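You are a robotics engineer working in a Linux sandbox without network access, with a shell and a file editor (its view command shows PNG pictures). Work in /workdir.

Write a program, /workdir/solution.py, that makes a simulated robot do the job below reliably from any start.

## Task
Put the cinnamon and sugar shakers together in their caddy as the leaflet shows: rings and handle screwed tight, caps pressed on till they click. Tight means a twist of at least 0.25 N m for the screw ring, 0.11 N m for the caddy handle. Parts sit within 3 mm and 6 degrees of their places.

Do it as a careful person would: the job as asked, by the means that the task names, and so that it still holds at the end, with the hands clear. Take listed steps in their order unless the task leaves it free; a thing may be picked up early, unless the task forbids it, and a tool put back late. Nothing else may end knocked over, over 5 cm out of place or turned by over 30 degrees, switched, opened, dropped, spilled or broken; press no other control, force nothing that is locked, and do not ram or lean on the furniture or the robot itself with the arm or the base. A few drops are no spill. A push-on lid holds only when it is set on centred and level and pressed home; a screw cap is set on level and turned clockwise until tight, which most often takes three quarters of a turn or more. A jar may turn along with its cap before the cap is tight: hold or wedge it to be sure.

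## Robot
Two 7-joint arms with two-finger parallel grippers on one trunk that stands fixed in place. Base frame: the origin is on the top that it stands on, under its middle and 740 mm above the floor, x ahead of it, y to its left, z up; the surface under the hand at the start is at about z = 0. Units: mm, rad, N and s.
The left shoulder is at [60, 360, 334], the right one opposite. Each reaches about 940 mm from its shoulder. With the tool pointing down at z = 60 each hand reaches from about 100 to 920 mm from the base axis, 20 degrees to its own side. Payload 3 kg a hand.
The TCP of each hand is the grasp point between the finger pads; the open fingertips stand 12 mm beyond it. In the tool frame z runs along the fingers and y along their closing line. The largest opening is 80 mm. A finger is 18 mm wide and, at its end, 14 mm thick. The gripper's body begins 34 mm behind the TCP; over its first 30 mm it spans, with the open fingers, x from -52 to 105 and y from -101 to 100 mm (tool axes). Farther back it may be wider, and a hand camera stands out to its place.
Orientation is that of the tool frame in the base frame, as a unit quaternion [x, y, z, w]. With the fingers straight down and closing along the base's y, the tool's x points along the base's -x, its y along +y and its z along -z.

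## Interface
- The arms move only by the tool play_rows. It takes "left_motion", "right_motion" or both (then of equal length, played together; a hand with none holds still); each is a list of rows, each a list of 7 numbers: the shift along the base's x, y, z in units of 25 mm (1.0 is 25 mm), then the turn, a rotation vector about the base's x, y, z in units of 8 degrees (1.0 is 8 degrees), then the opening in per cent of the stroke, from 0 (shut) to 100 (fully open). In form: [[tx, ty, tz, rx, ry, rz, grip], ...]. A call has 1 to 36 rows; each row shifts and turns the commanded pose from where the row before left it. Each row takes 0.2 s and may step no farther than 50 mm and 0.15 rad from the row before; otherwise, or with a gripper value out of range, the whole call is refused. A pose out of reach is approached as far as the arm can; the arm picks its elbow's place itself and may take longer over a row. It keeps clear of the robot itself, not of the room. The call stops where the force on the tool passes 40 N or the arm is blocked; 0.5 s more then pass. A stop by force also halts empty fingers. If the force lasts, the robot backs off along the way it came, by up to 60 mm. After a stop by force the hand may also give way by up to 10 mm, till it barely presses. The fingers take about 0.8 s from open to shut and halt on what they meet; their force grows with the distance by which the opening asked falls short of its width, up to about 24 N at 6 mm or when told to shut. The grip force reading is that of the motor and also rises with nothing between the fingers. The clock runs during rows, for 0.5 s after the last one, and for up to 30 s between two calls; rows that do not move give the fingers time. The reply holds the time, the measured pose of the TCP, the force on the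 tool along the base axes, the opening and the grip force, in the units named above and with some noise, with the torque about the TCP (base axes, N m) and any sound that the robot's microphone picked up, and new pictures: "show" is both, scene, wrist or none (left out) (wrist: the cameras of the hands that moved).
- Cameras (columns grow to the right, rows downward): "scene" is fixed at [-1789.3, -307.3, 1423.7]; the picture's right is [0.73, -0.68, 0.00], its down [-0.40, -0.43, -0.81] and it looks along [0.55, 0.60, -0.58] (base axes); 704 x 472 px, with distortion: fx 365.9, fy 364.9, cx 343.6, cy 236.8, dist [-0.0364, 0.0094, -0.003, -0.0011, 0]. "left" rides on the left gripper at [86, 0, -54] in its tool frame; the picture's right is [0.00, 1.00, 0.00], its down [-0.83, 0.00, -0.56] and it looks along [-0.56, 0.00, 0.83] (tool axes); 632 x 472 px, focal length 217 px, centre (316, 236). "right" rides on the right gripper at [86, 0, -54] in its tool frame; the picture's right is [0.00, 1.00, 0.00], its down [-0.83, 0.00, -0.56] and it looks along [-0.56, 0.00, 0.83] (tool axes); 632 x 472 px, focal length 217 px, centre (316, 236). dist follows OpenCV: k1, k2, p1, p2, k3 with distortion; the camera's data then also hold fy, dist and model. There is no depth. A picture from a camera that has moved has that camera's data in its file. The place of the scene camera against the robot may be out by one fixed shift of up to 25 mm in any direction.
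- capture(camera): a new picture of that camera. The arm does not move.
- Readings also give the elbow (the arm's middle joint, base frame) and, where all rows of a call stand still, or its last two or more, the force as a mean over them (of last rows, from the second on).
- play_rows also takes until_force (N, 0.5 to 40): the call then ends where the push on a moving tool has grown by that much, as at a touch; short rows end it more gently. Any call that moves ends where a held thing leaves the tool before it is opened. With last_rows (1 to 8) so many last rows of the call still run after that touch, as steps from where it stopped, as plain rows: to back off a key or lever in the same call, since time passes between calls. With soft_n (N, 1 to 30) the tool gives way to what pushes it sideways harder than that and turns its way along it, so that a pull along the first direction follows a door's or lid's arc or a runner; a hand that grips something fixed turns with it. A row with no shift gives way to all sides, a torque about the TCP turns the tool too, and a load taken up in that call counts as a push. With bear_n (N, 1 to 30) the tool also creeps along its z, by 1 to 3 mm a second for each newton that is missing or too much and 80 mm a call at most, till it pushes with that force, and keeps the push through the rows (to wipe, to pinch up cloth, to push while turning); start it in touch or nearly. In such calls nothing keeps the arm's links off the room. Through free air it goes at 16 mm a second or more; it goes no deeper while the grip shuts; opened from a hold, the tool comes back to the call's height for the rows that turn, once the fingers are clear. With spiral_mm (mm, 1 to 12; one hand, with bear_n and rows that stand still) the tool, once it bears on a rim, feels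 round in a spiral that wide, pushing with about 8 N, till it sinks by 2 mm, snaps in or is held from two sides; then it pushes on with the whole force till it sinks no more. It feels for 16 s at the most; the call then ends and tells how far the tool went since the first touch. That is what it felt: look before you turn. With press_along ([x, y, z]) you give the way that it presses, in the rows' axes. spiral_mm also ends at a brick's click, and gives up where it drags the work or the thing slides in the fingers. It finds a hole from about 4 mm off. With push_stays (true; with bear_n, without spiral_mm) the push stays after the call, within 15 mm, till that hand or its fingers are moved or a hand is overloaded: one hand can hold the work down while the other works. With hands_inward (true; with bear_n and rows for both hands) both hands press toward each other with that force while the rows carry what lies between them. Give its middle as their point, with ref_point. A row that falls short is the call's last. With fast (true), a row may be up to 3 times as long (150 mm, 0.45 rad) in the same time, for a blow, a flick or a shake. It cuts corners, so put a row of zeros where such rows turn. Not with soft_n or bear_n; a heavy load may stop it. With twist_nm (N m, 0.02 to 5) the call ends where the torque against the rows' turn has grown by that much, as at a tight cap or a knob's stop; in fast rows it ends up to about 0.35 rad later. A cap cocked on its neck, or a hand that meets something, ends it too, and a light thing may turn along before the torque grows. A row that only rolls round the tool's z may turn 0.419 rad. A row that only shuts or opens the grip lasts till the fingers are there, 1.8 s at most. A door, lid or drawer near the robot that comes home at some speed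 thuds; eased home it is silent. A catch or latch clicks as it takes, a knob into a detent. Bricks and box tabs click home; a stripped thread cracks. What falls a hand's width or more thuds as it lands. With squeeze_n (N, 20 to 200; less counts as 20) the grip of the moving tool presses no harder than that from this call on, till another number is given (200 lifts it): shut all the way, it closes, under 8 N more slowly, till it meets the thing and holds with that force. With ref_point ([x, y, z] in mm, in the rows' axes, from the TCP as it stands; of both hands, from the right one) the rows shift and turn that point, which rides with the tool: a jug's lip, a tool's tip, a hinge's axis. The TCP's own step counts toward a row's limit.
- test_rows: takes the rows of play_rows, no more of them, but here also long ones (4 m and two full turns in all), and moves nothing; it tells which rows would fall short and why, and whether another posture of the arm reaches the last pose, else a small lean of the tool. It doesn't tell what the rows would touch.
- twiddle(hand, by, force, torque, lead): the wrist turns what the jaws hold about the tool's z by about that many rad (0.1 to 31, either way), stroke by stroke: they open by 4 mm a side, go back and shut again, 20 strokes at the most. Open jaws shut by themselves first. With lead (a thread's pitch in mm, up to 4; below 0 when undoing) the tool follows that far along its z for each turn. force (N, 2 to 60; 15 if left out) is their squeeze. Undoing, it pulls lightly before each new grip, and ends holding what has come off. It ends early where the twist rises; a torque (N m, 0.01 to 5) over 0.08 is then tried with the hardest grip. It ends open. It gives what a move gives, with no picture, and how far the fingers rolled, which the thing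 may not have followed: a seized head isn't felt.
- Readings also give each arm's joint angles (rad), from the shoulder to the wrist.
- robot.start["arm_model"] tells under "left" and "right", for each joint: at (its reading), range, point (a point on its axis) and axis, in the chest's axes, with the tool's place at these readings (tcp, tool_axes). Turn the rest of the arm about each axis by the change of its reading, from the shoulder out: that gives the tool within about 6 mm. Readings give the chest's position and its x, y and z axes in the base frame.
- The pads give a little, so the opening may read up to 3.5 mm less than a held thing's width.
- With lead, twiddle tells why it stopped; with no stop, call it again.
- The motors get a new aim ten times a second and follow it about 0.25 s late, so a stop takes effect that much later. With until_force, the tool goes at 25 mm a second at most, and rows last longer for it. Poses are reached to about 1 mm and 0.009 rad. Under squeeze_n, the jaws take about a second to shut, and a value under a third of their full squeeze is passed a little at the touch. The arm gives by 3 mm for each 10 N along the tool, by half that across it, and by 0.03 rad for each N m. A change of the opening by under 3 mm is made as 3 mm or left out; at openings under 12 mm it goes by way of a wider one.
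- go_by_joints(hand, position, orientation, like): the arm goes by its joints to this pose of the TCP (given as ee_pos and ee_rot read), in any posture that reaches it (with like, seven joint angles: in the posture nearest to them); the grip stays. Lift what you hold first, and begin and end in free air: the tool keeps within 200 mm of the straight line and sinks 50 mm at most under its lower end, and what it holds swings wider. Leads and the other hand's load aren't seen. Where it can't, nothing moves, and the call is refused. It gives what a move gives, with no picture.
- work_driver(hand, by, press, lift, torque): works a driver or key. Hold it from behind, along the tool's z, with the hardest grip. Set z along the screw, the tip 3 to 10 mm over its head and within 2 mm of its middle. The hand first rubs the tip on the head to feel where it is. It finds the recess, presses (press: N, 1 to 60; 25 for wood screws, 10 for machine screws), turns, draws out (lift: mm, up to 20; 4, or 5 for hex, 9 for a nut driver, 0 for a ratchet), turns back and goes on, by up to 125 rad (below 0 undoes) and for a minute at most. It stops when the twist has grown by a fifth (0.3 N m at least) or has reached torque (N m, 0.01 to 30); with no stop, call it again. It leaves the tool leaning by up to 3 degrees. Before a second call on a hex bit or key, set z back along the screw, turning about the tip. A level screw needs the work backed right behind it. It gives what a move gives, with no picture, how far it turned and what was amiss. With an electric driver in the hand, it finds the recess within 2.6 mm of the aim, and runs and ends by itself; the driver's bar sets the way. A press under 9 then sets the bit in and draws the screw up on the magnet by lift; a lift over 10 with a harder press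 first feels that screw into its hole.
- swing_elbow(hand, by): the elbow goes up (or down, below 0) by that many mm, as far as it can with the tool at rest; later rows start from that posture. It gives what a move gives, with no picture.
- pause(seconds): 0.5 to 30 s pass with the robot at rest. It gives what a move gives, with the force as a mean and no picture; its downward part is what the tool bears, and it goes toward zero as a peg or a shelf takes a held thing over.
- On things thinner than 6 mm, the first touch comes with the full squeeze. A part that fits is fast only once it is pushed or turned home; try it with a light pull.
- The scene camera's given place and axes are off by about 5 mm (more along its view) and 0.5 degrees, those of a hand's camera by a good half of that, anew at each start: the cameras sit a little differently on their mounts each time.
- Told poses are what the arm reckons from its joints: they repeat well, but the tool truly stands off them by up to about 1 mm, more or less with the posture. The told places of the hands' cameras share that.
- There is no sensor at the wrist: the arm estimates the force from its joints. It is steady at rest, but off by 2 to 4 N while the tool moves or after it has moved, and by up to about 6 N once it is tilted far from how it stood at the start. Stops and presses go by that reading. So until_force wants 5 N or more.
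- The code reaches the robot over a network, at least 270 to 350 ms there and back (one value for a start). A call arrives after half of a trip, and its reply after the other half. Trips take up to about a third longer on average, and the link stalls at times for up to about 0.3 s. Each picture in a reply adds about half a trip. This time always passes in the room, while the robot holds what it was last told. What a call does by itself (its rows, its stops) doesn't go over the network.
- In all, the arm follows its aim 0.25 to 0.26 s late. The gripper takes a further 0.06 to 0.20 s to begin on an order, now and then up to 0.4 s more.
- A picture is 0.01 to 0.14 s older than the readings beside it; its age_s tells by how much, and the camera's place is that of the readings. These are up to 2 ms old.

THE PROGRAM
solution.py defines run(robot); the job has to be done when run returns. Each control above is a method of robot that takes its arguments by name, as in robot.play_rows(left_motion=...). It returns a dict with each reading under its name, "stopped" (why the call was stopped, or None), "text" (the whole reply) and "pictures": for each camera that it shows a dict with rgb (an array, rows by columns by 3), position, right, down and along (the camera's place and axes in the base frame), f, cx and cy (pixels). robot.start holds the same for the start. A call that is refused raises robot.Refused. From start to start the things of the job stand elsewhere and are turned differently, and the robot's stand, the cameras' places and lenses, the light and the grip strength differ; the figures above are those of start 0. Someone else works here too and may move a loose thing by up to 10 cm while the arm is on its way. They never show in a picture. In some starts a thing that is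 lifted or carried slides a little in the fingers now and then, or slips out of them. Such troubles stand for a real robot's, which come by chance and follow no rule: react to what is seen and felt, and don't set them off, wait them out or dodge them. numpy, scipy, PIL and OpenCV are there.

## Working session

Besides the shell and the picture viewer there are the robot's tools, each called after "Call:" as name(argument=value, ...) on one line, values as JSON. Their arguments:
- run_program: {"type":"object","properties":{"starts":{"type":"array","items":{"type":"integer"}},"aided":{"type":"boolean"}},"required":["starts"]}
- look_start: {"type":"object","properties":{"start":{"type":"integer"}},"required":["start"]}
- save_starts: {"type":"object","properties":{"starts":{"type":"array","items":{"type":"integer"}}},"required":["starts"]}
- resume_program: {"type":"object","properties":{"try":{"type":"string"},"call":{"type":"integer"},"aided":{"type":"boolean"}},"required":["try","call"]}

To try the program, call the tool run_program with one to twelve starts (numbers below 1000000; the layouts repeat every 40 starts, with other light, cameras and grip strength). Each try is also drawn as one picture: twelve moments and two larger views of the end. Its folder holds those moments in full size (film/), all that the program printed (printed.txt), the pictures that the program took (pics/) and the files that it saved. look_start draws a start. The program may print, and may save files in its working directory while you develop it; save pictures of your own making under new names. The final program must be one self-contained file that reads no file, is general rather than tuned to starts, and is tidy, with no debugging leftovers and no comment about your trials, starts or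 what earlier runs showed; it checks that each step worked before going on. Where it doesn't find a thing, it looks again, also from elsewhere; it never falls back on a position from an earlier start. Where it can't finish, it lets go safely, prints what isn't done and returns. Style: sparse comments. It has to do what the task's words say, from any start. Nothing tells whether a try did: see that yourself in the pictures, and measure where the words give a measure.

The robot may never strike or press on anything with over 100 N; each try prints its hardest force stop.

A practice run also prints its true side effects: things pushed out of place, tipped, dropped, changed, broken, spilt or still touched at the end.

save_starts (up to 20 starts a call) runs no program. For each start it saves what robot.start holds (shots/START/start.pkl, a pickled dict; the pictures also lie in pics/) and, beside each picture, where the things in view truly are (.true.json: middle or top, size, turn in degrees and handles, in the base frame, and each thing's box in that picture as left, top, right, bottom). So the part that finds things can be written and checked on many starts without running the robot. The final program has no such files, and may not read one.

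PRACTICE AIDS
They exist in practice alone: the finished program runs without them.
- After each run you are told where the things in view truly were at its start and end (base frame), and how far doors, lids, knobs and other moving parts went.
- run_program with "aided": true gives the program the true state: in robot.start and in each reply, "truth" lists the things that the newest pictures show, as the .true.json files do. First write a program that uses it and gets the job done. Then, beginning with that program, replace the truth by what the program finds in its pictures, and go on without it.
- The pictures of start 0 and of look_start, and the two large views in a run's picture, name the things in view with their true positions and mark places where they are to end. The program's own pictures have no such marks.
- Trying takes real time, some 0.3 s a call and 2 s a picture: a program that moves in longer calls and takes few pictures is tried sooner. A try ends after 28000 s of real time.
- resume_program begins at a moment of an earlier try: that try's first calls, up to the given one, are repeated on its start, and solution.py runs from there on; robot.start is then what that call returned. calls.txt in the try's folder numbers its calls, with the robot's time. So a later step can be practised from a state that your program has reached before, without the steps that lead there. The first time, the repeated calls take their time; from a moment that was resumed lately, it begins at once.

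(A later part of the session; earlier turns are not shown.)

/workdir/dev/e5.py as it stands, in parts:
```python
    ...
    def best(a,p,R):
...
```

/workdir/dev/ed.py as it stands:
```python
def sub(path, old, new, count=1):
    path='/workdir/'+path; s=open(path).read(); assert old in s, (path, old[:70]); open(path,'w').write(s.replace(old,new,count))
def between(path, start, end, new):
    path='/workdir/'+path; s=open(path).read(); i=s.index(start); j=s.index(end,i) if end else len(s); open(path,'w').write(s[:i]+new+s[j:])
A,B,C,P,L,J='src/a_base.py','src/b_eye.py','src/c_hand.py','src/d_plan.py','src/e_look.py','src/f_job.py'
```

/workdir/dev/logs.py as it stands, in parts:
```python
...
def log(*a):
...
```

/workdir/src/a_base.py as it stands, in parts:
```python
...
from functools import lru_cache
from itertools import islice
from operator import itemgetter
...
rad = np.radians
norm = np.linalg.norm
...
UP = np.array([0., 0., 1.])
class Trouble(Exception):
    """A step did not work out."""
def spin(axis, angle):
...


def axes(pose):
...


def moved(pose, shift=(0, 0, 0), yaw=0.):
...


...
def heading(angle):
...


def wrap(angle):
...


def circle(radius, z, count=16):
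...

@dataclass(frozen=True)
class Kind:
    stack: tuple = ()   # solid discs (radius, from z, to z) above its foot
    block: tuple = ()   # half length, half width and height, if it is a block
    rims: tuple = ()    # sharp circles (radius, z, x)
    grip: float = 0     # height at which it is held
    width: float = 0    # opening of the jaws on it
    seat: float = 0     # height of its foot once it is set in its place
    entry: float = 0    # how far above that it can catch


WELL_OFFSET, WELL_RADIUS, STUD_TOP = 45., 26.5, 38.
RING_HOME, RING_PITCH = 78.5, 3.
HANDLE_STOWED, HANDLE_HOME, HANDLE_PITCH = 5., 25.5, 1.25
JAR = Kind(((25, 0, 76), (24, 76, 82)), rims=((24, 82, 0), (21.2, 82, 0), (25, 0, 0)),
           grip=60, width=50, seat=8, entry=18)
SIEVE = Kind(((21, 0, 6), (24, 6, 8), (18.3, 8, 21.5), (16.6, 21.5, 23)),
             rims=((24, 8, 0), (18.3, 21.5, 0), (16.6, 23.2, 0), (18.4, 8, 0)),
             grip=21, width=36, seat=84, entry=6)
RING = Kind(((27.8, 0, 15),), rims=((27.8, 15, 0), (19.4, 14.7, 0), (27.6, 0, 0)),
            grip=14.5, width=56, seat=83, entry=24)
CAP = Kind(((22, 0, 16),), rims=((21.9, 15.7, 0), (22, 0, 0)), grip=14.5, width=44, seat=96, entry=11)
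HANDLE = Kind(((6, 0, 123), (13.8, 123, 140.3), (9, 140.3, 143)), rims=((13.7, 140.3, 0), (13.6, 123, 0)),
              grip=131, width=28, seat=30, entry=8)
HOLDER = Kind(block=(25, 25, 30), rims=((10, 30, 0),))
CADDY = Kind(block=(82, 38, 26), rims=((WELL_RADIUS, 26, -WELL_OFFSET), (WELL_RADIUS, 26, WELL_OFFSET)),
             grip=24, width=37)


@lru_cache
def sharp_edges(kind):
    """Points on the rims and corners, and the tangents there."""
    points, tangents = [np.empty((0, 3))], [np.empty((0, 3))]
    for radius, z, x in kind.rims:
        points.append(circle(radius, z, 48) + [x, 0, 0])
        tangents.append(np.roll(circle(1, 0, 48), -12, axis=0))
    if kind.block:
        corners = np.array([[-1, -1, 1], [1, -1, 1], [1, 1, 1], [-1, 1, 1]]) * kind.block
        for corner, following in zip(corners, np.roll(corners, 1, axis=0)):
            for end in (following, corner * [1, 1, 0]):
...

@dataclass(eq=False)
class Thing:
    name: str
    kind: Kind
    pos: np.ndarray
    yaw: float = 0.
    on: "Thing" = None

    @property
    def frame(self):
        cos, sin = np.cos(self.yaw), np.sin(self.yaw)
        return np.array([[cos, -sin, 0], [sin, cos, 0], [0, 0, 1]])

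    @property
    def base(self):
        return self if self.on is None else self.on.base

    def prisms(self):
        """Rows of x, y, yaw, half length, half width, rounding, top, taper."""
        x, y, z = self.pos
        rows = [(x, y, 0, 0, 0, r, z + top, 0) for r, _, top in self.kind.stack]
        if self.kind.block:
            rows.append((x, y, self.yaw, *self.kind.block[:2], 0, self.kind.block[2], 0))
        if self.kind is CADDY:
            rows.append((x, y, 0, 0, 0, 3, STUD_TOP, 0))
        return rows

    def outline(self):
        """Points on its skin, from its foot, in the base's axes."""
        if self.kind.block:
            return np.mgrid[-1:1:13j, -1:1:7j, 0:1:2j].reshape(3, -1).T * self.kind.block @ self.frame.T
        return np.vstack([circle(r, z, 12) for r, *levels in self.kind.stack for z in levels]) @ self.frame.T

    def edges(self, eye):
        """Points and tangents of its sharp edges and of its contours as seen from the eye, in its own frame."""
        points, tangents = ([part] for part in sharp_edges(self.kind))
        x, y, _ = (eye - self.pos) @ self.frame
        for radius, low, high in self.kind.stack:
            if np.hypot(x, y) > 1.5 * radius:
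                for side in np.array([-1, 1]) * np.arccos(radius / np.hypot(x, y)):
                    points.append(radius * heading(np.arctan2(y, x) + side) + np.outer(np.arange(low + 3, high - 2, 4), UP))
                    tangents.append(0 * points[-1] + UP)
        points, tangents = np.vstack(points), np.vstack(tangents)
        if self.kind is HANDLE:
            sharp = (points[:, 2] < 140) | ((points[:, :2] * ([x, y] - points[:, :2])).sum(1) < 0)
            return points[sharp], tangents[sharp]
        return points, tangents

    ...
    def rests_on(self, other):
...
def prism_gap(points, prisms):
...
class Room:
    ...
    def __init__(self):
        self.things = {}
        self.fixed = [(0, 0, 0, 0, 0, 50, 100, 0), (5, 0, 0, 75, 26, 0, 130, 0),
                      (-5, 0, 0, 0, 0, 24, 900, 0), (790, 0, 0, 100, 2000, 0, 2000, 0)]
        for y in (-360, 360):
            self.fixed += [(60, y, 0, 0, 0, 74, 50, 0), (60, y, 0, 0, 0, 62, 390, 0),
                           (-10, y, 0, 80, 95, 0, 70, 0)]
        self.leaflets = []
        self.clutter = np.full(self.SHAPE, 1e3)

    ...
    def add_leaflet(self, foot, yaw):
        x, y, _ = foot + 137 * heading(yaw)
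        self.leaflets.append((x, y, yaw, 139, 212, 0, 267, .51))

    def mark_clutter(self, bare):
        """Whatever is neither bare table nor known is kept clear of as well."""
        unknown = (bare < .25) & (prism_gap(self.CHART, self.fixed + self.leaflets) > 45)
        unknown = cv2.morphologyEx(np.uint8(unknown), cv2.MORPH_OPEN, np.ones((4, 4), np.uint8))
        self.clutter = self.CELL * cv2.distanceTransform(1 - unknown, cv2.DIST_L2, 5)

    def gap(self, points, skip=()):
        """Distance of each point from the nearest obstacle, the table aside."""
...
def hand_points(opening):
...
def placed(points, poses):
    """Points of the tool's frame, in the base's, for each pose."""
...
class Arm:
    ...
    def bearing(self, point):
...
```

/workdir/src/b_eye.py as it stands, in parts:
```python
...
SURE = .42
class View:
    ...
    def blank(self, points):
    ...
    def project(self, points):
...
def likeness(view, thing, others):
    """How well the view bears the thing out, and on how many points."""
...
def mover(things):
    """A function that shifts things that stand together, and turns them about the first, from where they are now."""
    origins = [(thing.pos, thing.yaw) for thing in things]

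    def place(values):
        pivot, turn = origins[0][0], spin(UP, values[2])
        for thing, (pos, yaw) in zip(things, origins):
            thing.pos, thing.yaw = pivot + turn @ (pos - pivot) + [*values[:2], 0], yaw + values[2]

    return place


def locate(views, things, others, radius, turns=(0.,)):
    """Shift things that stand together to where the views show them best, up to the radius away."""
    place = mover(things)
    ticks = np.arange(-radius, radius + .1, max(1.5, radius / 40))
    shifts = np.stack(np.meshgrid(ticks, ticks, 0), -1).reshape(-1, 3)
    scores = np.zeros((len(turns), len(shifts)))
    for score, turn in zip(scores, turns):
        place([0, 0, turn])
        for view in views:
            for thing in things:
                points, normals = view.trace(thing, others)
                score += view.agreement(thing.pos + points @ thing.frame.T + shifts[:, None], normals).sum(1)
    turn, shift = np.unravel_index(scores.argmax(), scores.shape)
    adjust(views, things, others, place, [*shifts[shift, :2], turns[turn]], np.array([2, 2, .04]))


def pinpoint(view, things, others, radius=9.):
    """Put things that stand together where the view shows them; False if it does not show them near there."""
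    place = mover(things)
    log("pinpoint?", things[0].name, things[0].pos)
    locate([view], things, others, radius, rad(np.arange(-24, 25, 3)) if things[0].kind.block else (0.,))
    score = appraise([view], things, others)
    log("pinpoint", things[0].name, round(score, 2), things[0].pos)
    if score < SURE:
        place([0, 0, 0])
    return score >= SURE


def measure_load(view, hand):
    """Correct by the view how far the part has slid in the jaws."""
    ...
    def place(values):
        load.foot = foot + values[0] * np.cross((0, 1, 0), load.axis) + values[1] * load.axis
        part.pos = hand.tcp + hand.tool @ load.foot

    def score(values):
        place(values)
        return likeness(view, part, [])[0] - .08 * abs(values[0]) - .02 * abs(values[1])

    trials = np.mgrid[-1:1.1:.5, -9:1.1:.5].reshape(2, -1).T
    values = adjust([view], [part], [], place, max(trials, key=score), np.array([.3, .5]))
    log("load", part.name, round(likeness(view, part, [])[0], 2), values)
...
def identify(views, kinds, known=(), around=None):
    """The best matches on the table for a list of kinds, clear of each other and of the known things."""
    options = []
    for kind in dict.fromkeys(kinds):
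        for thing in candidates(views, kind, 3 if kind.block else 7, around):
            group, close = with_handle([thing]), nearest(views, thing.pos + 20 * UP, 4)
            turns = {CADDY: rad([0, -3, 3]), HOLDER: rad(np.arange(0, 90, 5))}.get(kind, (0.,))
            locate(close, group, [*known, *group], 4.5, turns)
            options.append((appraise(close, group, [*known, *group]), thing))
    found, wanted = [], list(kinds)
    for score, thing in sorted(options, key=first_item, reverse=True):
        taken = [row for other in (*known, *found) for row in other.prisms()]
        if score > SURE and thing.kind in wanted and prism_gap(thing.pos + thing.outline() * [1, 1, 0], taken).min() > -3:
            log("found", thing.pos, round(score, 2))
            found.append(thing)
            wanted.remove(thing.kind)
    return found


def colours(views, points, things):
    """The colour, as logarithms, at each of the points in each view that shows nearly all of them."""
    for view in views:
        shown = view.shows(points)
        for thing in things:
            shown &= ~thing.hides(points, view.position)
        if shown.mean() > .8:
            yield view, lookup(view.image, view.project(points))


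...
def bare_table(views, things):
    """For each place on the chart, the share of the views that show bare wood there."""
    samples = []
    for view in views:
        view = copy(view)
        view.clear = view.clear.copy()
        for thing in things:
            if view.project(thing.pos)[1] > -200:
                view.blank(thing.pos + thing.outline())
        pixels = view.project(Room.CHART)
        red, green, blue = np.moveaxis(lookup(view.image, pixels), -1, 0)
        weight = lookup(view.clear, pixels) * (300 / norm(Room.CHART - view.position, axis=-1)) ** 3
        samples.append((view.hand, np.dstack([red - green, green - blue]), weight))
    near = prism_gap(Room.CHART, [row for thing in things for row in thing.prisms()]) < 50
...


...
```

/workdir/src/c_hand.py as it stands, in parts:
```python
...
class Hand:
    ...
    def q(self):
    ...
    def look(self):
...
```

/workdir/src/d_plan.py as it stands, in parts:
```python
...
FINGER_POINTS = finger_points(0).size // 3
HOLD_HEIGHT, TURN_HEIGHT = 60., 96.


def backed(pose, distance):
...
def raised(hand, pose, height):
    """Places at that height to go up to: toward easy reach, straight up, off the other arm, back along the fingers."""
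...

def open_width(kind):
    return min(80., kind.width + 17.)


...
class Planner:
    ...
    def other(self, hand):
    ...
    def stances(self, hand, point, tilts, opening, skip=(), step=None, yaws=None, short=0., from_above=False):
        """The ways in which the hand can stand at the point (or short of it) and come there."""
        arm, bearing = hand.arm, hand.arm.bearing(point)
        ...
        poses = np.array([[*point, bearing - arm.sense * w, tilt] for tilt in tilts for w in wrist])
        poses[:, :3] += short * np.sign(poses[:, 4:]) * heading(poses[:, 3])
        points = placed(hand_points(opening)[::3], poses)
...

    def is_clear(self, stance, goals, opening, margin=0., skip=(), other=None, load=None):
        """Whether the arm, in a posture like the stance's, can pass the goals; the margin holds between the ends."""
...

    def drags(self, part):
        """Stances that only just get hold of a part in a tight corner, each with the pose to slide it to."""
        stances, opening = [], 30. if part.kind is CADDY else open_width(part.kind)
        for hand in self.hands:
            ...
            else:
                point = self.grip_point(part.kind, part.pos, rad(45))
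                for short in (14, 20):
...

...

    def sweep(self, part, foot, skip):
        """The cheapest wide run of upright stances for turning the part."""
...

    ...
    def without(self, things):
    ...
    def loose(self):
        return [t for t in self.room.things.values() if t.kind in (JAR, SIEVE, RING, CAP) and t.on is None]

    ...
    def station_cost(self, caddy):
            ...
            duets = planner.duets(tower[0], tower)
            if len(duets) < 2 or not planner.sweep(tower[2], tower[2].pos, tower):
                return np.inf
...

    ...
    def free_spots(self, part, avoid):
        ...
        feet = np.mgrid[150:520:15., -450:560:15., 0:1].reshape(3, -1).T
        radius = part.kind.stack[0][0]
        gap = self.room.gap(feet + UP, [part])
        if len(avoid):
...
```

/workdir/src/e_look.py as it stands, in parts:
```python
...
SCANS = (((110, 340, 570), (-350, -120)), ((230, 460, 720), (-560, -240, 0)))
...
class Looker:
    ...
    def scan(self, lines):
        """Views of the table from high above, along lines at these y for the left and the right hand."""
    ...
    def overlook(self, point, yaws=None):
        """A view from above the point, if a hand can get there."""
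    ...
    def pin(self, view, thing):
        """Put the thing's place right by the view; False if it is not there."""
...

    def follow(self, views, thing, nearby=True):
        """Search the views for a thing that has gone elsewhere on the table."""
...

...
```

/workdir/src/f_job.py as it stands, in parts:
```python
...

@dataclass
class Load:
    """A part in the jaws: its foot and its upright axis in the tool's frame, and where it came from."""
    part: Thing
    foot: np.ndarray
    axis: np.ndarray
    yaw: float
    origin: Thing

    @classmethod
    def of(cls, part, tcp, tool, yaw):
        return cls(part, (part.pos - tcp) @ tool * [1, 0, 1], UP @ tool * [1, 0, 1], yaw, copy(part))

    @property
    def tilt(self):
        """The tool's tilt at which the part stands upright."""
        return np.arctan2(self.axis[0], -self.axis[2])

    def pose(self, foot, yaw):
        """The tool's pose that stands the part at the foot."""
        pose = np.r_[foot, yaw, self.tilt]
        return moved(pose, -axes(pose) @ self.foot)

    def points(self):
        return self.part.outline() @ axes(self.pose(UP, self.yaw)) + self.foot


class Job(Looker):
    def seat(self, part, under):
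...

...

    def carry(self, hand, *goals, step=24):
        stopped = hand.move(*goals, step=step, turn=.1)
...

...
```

View /workdir/pics/b.png

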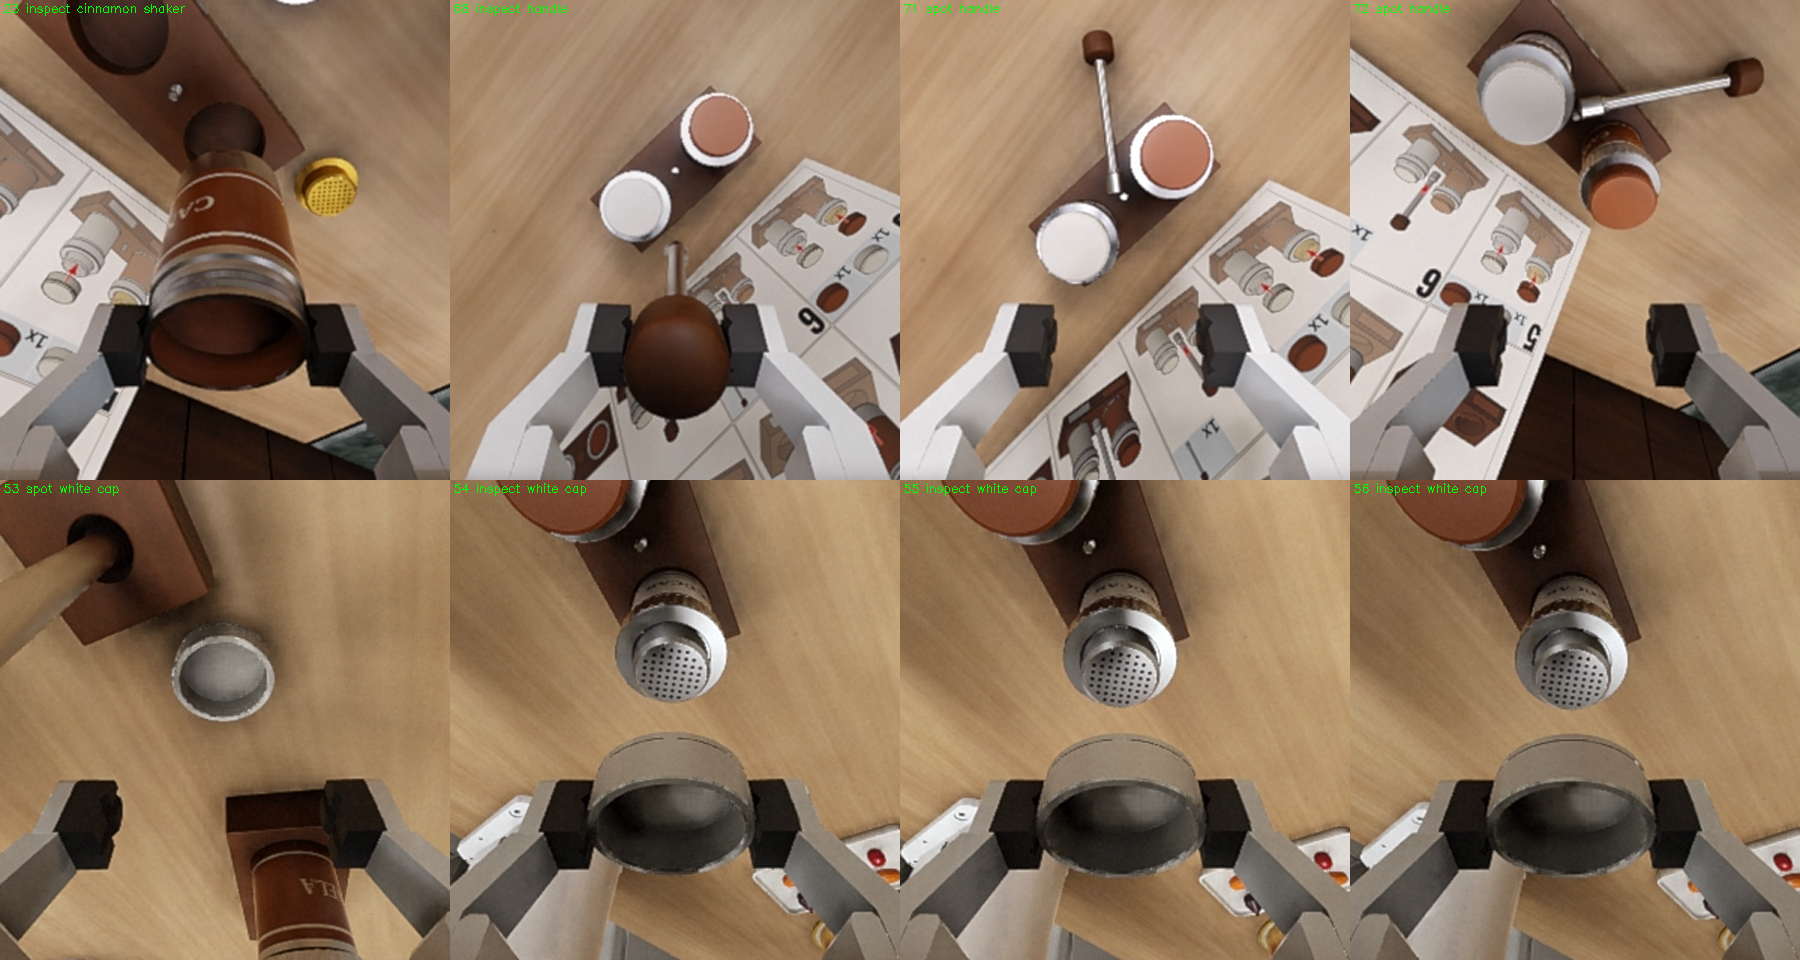

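```bash
cd /workdir/dev && cp -r ../src ../dev/src_029 && cat > e19.py <<'E'
from ed import *
between(A,'@dataclass(frozen=True)\nclass Kind','@lru_cache\ndef sharp_edges','''@dataclass(frozen=True)
class Kind:
    stack: tuple = ()   # solid discs (radius, from z, to z) above its foot
    block: tuple = ()   # half length, half width and height, if it is a block
    rims: tuple = ()    # sharp circles (radius, z, x)
    rests: tuple = ()   # pitches in degrees at which it may lie after a fall
    grip: float = 0     # height at which it is held
    width: float = 0    # opening of the jaws on it
    opening: float = 0  # opening of the jaws round it
    seat: float = 0     # height of its foot once it is set in its place
    entry: float = 0    # how far above that it can catch

    @property
    def height(self):
        return (self.block or self.stack[-1])[2]


WELL_OFFSET, WELL_RADIUS, STUD_TOP = 45., 26.5, 38.
RING_HOME, RING_PITCH = 78.5, 3.
HANDLE_STOWED, HANDLE_HOME, HANDLE_PITCH = 5., 25.5, 1.25
KNOB_HEIGHT, KNOB_WIDTH = 131., 28.
JAR = Kind(((25, 0, 76), (24, 76, 82)), rims=((24, 82, 0), (21.2, 82, 0), (25, 0, 0)),
           rests=(90,), grip=60, width=50, opening=67, seat=8, entry=18)
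SIEVE = Kind(((21, 0, 6), (24, 6, 8), (18.3, 8, 21.5), (16.6, 21.5, 23)),
             rims=((24, 8, 0), (18.3, 21.5, 0), (16.6, 23.2, 0), (18.4, 8, 0), (20.8, 0, 0), (23.9, 6, 0)),
             rests=(113, 180), grip=21, width=36, opening=56, seat=84, entry=6)
RING = Kind(((27.8, 0, 15),), rims=((27.8, 15, 0), (19.4, 14.7, 0), (27.6, 0, 0), (24.6, 0, 0)),
            rests=(90, 180), grip=14.5, width=56, opening=73, seat=83, entry=24)
CAP = Kind(((22, 0, 16),), rims=((21.9, 15.7, 0), (22, 0, 0), (19, 0, 0)),
           rests=(90, 180), grip=14.5, width=44, opening=61, seat=96, entry=11)
HANDLE = Kind(((6, 0, 18), (4.6, 18, 123), (13.8, 123, 140.3), (9, 140.3, 143)),
              rims=((13.7, 140.3, 0), (13.6, 123, 0)),
              rests=(76, 86.5, 100), grip=112, width=9.5, opening=45, seat=30, entry=8)
HOLDER = Kind(block=(25, 25, 30), rims=((10, 30, 0),))
CADDY = Kind(block=(82, 38, 26), rims=((WELL_RADIUS, 26, -WELL_OFFSET), (WELL_RADIUS, 26, WELL_OFFSET)),
             grip=24, width=37, opening=54)


''')
between(A,'@dataclass(eq=False)\nclass Thing','    def outline(','''@dataclass(eq=False)
class Thing:
    """Its pos is the middle of its foot; its pitch leans its axis from upright toward its yaw."""
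    name: str
    kind: Kind
    pos: np.ndarray
    yaw: float = 0.
    pitch: float = 0.
    on: "Thing" = None

    @property
    def frame(self):
        cos, sin, up, out = np.cos(self.yaw), np.sin(self.yaw), np.cos(self.pitch), np.sin(self.pitch)
        return np.array([[cos * up, -sin, cos * out], [sin * up, cos, sin * out], [-out, 0, up]])

    @property
    def axis(self):
        return self.frame[:, 2]

    @property
    def middle(self):
        return self.pos + self.axis * self.kind.height / 2

    @property
    def base(self):
        return self if self.on is None else self.on.base

    def laid(self, point, pitch):
        """A copy that rests on the table at that pitch, with its middle over the point."""
        thing = Thing(self.name, self.kind, 0 * UP, self.yaw, pitch)
        thing.pos = np.r_[(point - thing.middle)[:2], -thing.outline()[:, 2].min()]
        return thing

    def prisms(self):
        """Rows of x, y, yaw, half length, half width, rounding, top, taper."""
        rows, axis = [], self.axis
        up, out = abs(axis[2]), np.hypot(*axis[:2])
        for radius, low, high in self.kind.stack:
            (x, y, z), half = self.pos + axis * (low + high) / 2, (high - low) / 2
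            rows.append((x, y, self.yaw, half * out, radius * (1 - up), radius * up, z + half * up + radius * out, 0))
        if self.kind.block:
            rows.append((*self.pos[:2], self.yaw, *self.kind.block[:2], 0, self.kind.block[2], 0))
        if self.kind is CADDY:
            rows.append((*self.pos[:2], 0, 0, 0, 3, STUD_TOP, 0))
        return rows

''')
sub(A,"        return np.vstack([circle(r, z, 12) for r, *levels in self.kind.stack for z in levels]) @ self.frame.T",
"""        return np.vstack([circle(radius, z, 12) for radius, low, high in self.kind.stack
                          for z in np.linspace(low, high, int(high - low) // 25 + 2)]) @ self.frame.T""")
sub(A,'''        if self.kind is HANDLE:
            sharp =''','''        if self.kind is HANDLE and not self.pitch:
            sharp =''')
sub(A,"        self.leaflets = []\n","        self.leaflets, self.sheets = [], []\n")
sub(A,'''        self.leaflets.append((x, y, yaw, 139, 212, 0, 267, .51))
''','''        self.leaflets.append((x, y, yaw, 139, 212, 0, 267, .51))
        corners = np.array([[depth, side, z] for depth, z in ((0, 0), (137, 265), (274, 0)) for side in (-210, 210)])
        self.sheets.append(foot + corners @ spin(UP, yaw).T)
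''')
sub(A,'''        self.clutter = self.CELL * cv2''','''        self.clutter = self.CELL * cv2''')

# ---- eye
sub(B,'''    @property
    def position(self):''','''    def without(self, bodies):
        """A copy that leaves out these sets of points and all between them."""
        view = copy(self)
        view.clear = self.clear.copy()
        for points in bodies:
            view.blank(points)
        view.field = self.field * view.clear[..., None]
        return view

    @property
    def position(self):''')
sub(B,'''        view = copy(view)
        view.clear = view.clear.copy()
        for thing in things:
            if view.project(thing.pos)[1] > -200:
                view.blank(thing.pos + thing.outline())
''','''        view = view.without(thing.pos + thing.outline() for thing in things)
''')
sub(B,"pivot, turn = origins[0][0], spin(UP, values[2])","turn = spin(UP, values[2])")
sub(B,"    origins = [(thing.pos, thing.yaw) for thing in things]\n","    pivot, origins = things[0].middle, [(thing.pos, thing.yaw) for thing in things]\n")
sub(B,'''def locate(views, things, others, radius, turns=(0.,)):''','''def locate(views, things, others, radius, turns=(0.,), room=None):''')
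sub(B,'''    scores = np.zeros((len(turns), len(shifts)))
''','''    if room:
        shifts = shifts[(room.gap(things[0].middle + shifts, room.things.values()) > 5) | ~shifts.any(1)]
    scores = np.zeros((len(turns), len(shifts)))
''')
sub(B,"    ticks = np.arange(-radius, radius + .1, max(1.5, radius / 40))","    ticks = np.linspace(-radius, radius, 2 * min(45, round(radius / 1.5)) + 1).round(3)")
sub(B,'''    locate([view], things, others, radius, rad(np.arange(-24, 25, 3)) if things[0].kind.block else (0.,))
''','''    turns = rad(np.arange(-24, 25, 3)) if things[0].kind.block or things[0].pitch % np.pi else (0.,)
    locate([view], things, others, radius, turns)
''')
sub(B,'''        load.foot = foot + values[0] * np.cross((0, 1, 0), load.axis) + values[1] * load.axis
''','''        load.foot = foot + values[0] * np.cross((0, 1, 0), load.axis) + values[1] * load.axis
''')
sub(B,'''.08 * abs(values[0]) - .02 * abs(values[1])

    trials = np.mgrid[-1:1.1:.5, -9:1.1:.5].reshape(2, -1).T
''','''.08 * abs(values[0]) - min(.1, .02 * abs(values[1]))

    trials = np.mgrid[-1:1.1:.5, part.kind.grip - part.kind.height - 11:1.1:.5].reshape(2, -1).T
''')
sub(B,'def colours(','''def seek(view, thing, room, around, rests):
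    """The best-supported way in which the thing may stand or lie near a point, or None."""
    known = [other for other in room.things.values() if other.base is not thing]
    view = view.without(room.sheets + [other.pos + other.outline() for other in known])
    options = [] if thing.kind is HANDLE else identify([view], [thing.kind], known, around)
    trials = [(match.laid(match.pos, np.pi), 6.) for match in options if 180 in thing.kind.rests]
    for trial, radius in trials + [(thing.laid(around, rad(pitch)), 140.) for pitch in rests]:
        turns = rad(np.arange(0, 360, 4 if thing.kind is HANDLE else 10)) if trial.pitch < np.pi else (0.,)
        locate([view], [trial], [], radius, turns, room)
        locate([view], [trial], [], 3., rad(np.arange(-4, 5)) if trial.pitch < np.pi else (0.,))
        options.append(trial)
    ranked = []
    for option in options:
        score, count = likeness(view, option, [])
        log("seek", option.middle, np.degrees([option.yaw, option.pitch]).round(), round(score, 2), count)
        if score > SURE + .05 and count > 30 and room.gap(option.middle, room.things.values()) > 5:
            ranked.append(((score - .3) * count, option))
    return max(ranked, key=first_item, default=(0, None))[1]


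def colours(''')
sub(B,"prism_gap(thing.pos + thing.outline() * [1, 1, 0], taken).min() > -3","prism_gap(thing.pos + thing.outline() * [1, 1, 0], taken).min() > -3")

# ---- looker
between(L,'    def follow(','','''    def follow(self, view, thing, around=None, fallen=False):
        """Search the view for a thing that has gone elsewhere on the table."""
        group = self.group(thing)
        if thing.kind is CADDY and len(group) > 1:
            return pinpoint(view, group, self.things.values(), 110.)
        around = thing.middle if around is None else around
        match = seek(view, thing, self.room, around, thing.kind.rests if fallen else ())
        if match and thing.kind.block:
            mover(group)([*(match.pos - thing.pos)[:2], wrap(2 * (match.yaw - thing.yaw)) / 2])
        elif match:
            thing.pos, thing.yaw, thing.pitch = match.pos, match.yaw, match.pitch
        return match is not None

    def review(self, view, but):
        """Follow the other things that the view shows to have been moved."""
        for thing in self.things.values():
            if thing.on is None and thing is not but and norm(thing.pos - view.position) < 400:
                score, count = likeness(view, thing, self.things.values())
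                if count > 55 and score < .3:
                    log("doubt", thing.name, round(score, 2), count)
                    self.follow(view, thing)

    def spot(self, hand, thing):
        """Look at the thing and put its place right; False if it is not where it was."""
        view = hand.look()
        there = self.pin(view, thing)
        if not there and not self.follow(view, thing.base, fallen=True):
            self.lost.append(thing.base)
        elif not there and thing.on and not self.pin(view, thing):
            self.lost.append(thing)
        self.review(view, thing.base)
        return there

    def inspect(self, hand, under):
        """Look at the part in hand and at its seat; False if the seat is not there."""
        view = hand.look()
        measure_load(view, hand)
        return self.pin(view, under) or (self.follow(view, under.base) and self.pin(view, under))

    def search_views(self, point):
        """Views from above the point, from round about, then of the whole table, each with the point it shows best."""
        for shift in (0, *circle(130, 0, 4)):
            yield from ((view, point + shift) for view in self.overlook(point + shift))
        for lines in SCANS:
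            yield from ((view, view.position * [1, 1, 0]) for view in self.scan(lines))

    def find_lost(self):
        """Look for what has gone missing: in its seat, if it has one, and on the table."""
        while self.lost:
            thing = self.lost.pop()
            under = thing.on
            for view, around in self.search_views(thing.middle):
                if under and self.pin(view, thing):
                    break
                thing.on = None
                if len(self.group(thing)) == 1 or not under:
                    if self.follow(view, thing, around, fallen=True):
                        break
                thing.on = under
            else:
                raise Trouble(f"the {thing.name} is not to be found")
''')

# ---- planner
between(P,'def open_width(','@dataclass\nclass Stance','''@dataclass
class Load:
    """A part in the jaws: its foot and its axis in the tool's frame, and how it stood before."""
    part: Thing
    foot: np.ndarray
    axis: np.ndarray
    yaw: float
    origin: Thing

    @classmethod
    def of(cls, part, tcp, tool, yaw):
        return cls(part, (part.pos - tcp) @ tool * [1, 0, 1], part.axis @ tool * [1, 0, 1], yaw, copy(part))

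    def pose(self, foot, yaw, tilt):
        """The tool's pose at that yaw and tilt which puts the part's foot there."""
        pose = np.r_[foot, yaw, tilt]
        return moved(pose, -axes(pose) @ self.foot)

    def points(self):
        """Points on the part's skin in the tool's frame."""
        turn = self.yaw - self.part.yaw if self.part.kind.block else 0.
        upright = np.array([0, 0, 0, turn, np.arctan2(self.axis[0], -self.axis[2])])
        return self.part.outline() @ self.part.frame @ axes(upright) + self.foot


''')
sub(P,"poses[:, :3] += short * np.sign(poses[:, 4:]) * heading(poses[:, 3])","poses[:, :3] += short * heading(poses[:, 3])")
sub(P,"(or short of it)","(or short of it, on the side away from its camera)")
between(P,'    def carry(','    def drags(','''    def skims(self, start, goal, part, load):
        """Ways from start to goal that rise only as far as things in the way demand, the lowest first."""
        body = np.vstack([load, hand_points(part.kind.width)[::2]])
        count = int(np.clip(max(norm((goal - start)[:3]) / 25, norm((goal - start)[3:]) / .2), 4, 28))
        shares, lifts = np.linspace(0, 1, count), np.arange(0, 240, 12.)
        across = heading(np.arctan2(*(goal - start)[1::-1]) + np.pi / 2)
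        ways = []
        for bulge in (0, 45, -45, 100, -100):
            way = moved(np.linspace(start, goal, count), np.outer(bulge * np.sin(np.pi * shares), across))
            way[:, 2] = min(start[2], goal[2])
            points = placed(body, way)[:, None] + lifts[:, None, None] * UP
            from_ends = np.minimum(*[norm((way - end)[:, :2], axis=1) for end in (start, goal)])
            blocked = (np.minimum(self.room.gap(points, [part]), points[..., 2]).min(2)
                       < np.clip(from_ends / 8, self.margin / 2 + 2, 15)[:, None])
            floor = way[:, 2] + np.where(blocked, lifts + 12, 0).max(1)
            floor[[0, -1]] = np.maximum(floor[[0, -1]], [start[2], goal[2]])
            apart = norm(way[:, None, :2] - way[:, :2], axis=-1)
            way[:, 2] = (floor - 1.2 * np.maximum(0, apart - 1.2 * np.diag(apart, 1).mean())).max(1)
            drop = placed(load, way)[..., 2].min(1)
            ways.append(((drop + 15).mean() * (np.diag(apart, 1).sum() + 1), way))
        return [way for _, way in sorted(ways, key=first_item)]

    @staticmethod
    def arcs(hand, start, goal):
        """Ways from start to goal round the arm's base, ever higher."""
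        arm = hand.arm
        for height in np.arange(start[2] + 20, 380, 40):
            for first, last in zip(raised(hand, start, height), raised(hand, goal, height)):
                way = np.linspace(first, last, 9)
                reach = np.linspace(*[norm((pose[:3] - arm.base)[:2]) for pose in (first, last)], 9)
                way[:, :2] = (arm.base + reach[:, None]
                              * heading(np.linspace(arm.bearing(first), arm.bearing(last), 9)))[:, :2]
                way[1:, 2] = np.maximum(first[2], last[2] - np.maximum(0, norm((way - last)[1:, :2], axis=1) - 90))
                yield way

    def carry(self, take, start, goal, end, load):
        """The lowest free way from start to goal with the load in hand; it goes on to the end."""
        part, points = load.part, load.points()
        for way in chain(self.skims(start, goal, part, points), self.arcs(take.hand, start, goal)):
            if self.is_clear(take, [start, *way, goal, end], part.kind.width, 12, [part], load=points):
                return [*way, goal]
        return None

    def tower(self, thing):
        """The thing and the round parts under it."""
        return [t for t in self.room.things.values() if t.kind.stack and (t is thing or thing.rests_on(t))]

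    @staticmethod
    def grip_point(part, tilt):
        """Where the jaws take the part: on its axis, with the fingertips clear of the table and of a flange."""
        kind, tips = part.kind, 2 + 12 * np.cos(tilt) + 9 * abs(np.sin(tilt))
        height = max(kind.grip, tips + 7.5 * (kind is SIEVE)) + 4 * (kind is JAR and tilt > rad(20))
        point = part.pos + part.axis * (kind.height if part.pitch > rad(150) else height)
        return np.r_[point[:2], max(point[2], tips)]

    def takes(self, hand, part, tilt, way_round):
        """Stances that grip the part, across it if it is long or lies on its side."""
        yaws = None
        if part.kind is CADDY:
            yaws = part.yaw + rad([90, 270])
        elif part.pitch % np.pi:
            yaws = part.yaw + rad([90 + 90 * way_round])
        return self.stances(hand, self.grip_point(part, tilt), [tilt], jaw_widths(part)[1], [part, *self.tower(part)],
                            yaws=yaws, short=self.short * np.sign(tilt) * (part.kind is not CADDY))

    def puts(self, take, part, goal, way_round):
        """Stances that set the part down as the goal shows it, once it is taken so."""
        load = Load.of(part, take.pose[:3], axes(take.pose), take.pose[3])
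        foot = goal.pos * UP + goal.middle * [1, 1, 0]
        short, _, z, _, tilt = load.pose(foot * UP, 0., take.pose[4] + way_round * (part.pitch - goal.pitch))
        return self.stances(take.hand, np.r_[foot[:2], z], [tilt], jaw_widths(part)[1],
                            [part, *(self.tower(goal.on) if goal.on else ())], short=short,
                            yaws=goal.yaw + rad([90, 270]) if part.kind is CADDY else None)

    def transfers(self, part, goal):
        """Pairs of stances that take the part and set it down at the goal, the better ones of each sort first."""
        waiting, tilts = [], self.tilts if part.pitch == goal.pitch else RIGHTING_TILTS
        for tilt in tilts:
            for hand, way_round in product(self.hands, (1, -1) if part.pitch else (1,)):
                takes = self.takes(hand, part, tilt, way_round)
                puts = takes and self.puts(takes[0], part, goal, way_round)
                pairs = []
                for take in takes:
                    options = [(take.cost + put.cost + 9 * abs(tilt) + .5 * abs(put.q[6] - take.q[6]), take, put)
                               for put in puts if part.kind is not CADDY
                               or abs(np.sin(put.pose[3] - take.pose[3] - goal.yaw + part.yaw)) < .1]
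                    pairs += sorted(options, key=first_item)[:1]
                pairs.sort(key=first_item)
                waiting += [(cost + rank, take, put) for rank, (cost, take, put) in enumerate(pairs[:6])]
            waiting.sort(key=first_item)
            while waiting and (tilt == tilts[-1] or waiting[0][0] < 9 * abs(tilt) + 3):
                yield waiting.pop(0)

''')
sub(P,'HOLD_HEIGHT, TURN_HEIGHT = 60., 96.\n','HOLD_HEIGHT, TURN_HEIGHT = 60., 96.\nRIGHTING_TILTS = rad([0, -12, -22, -26, -28, 45, 48, 55])\n')
sub(P,'@dataclass\nclass Load:','''def jaw_widths(part):
    """The opening of the jaws on the part and round it; an upturned sieve offers only its flange."""
    return (48., 65.) if part.kind is SIEVE and part.pitch > rad(150) else (part.kind.width, part.kind.opening)


@dataclass
class Load:''')
sub(P,'30. if part.kind is CADDY else open_width(part.kind)','30. if part.kind is CADDY else jaw_widths(part)[1]')
sub(P,'self.grip_point(part.kind, part.pos, rad(45))','self.grip_point(part, rad(45))')
between(P,'    def sweep(','            runs += ','''    def sweep(self, ring, tower):
        """The cheapest wide run of upright stances for turning the ring."""
        runs = []
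        for hand in self.hands:
            stances = self.stances(hand, np.r_[ring.pos[:2], RING.seat + 12], [0], RING.opening, tower)
''')
sub(P,'planner.sweep(tower[2], tower[2].pos, tower)','planner.sweep(tower[2], tower)')
sub(P,"return [t for t in self.room.things.values() if t.kind in (JAR, SIEVE, RING, CAP) and t.on is None]","return [t for t in self.room.things.values() if t.kind.stack and t.on is None]")
sub(P,"        radius = part.kind.stack[0][0]\n","        radius = norm((part.pos + part.outline() - part.middle)[:, :2], axis=1).max()\n")
sub(A,'from itertools import islice','from itertools import chain, islice, product')
between(J,'@dataclass\nclass Load','class Job(','')
E
python3 e19.py; sed -n '/^class Job/,/def place_caddy/p' ../src/f_job.py | head -5
```

```text
class Job(Looker):
    def seat(self, part, under):
        """Where the part's foot belongs."""
        if part.kind is JAR:
            side = 1 if part.name.startswith("sugar") else -1
```

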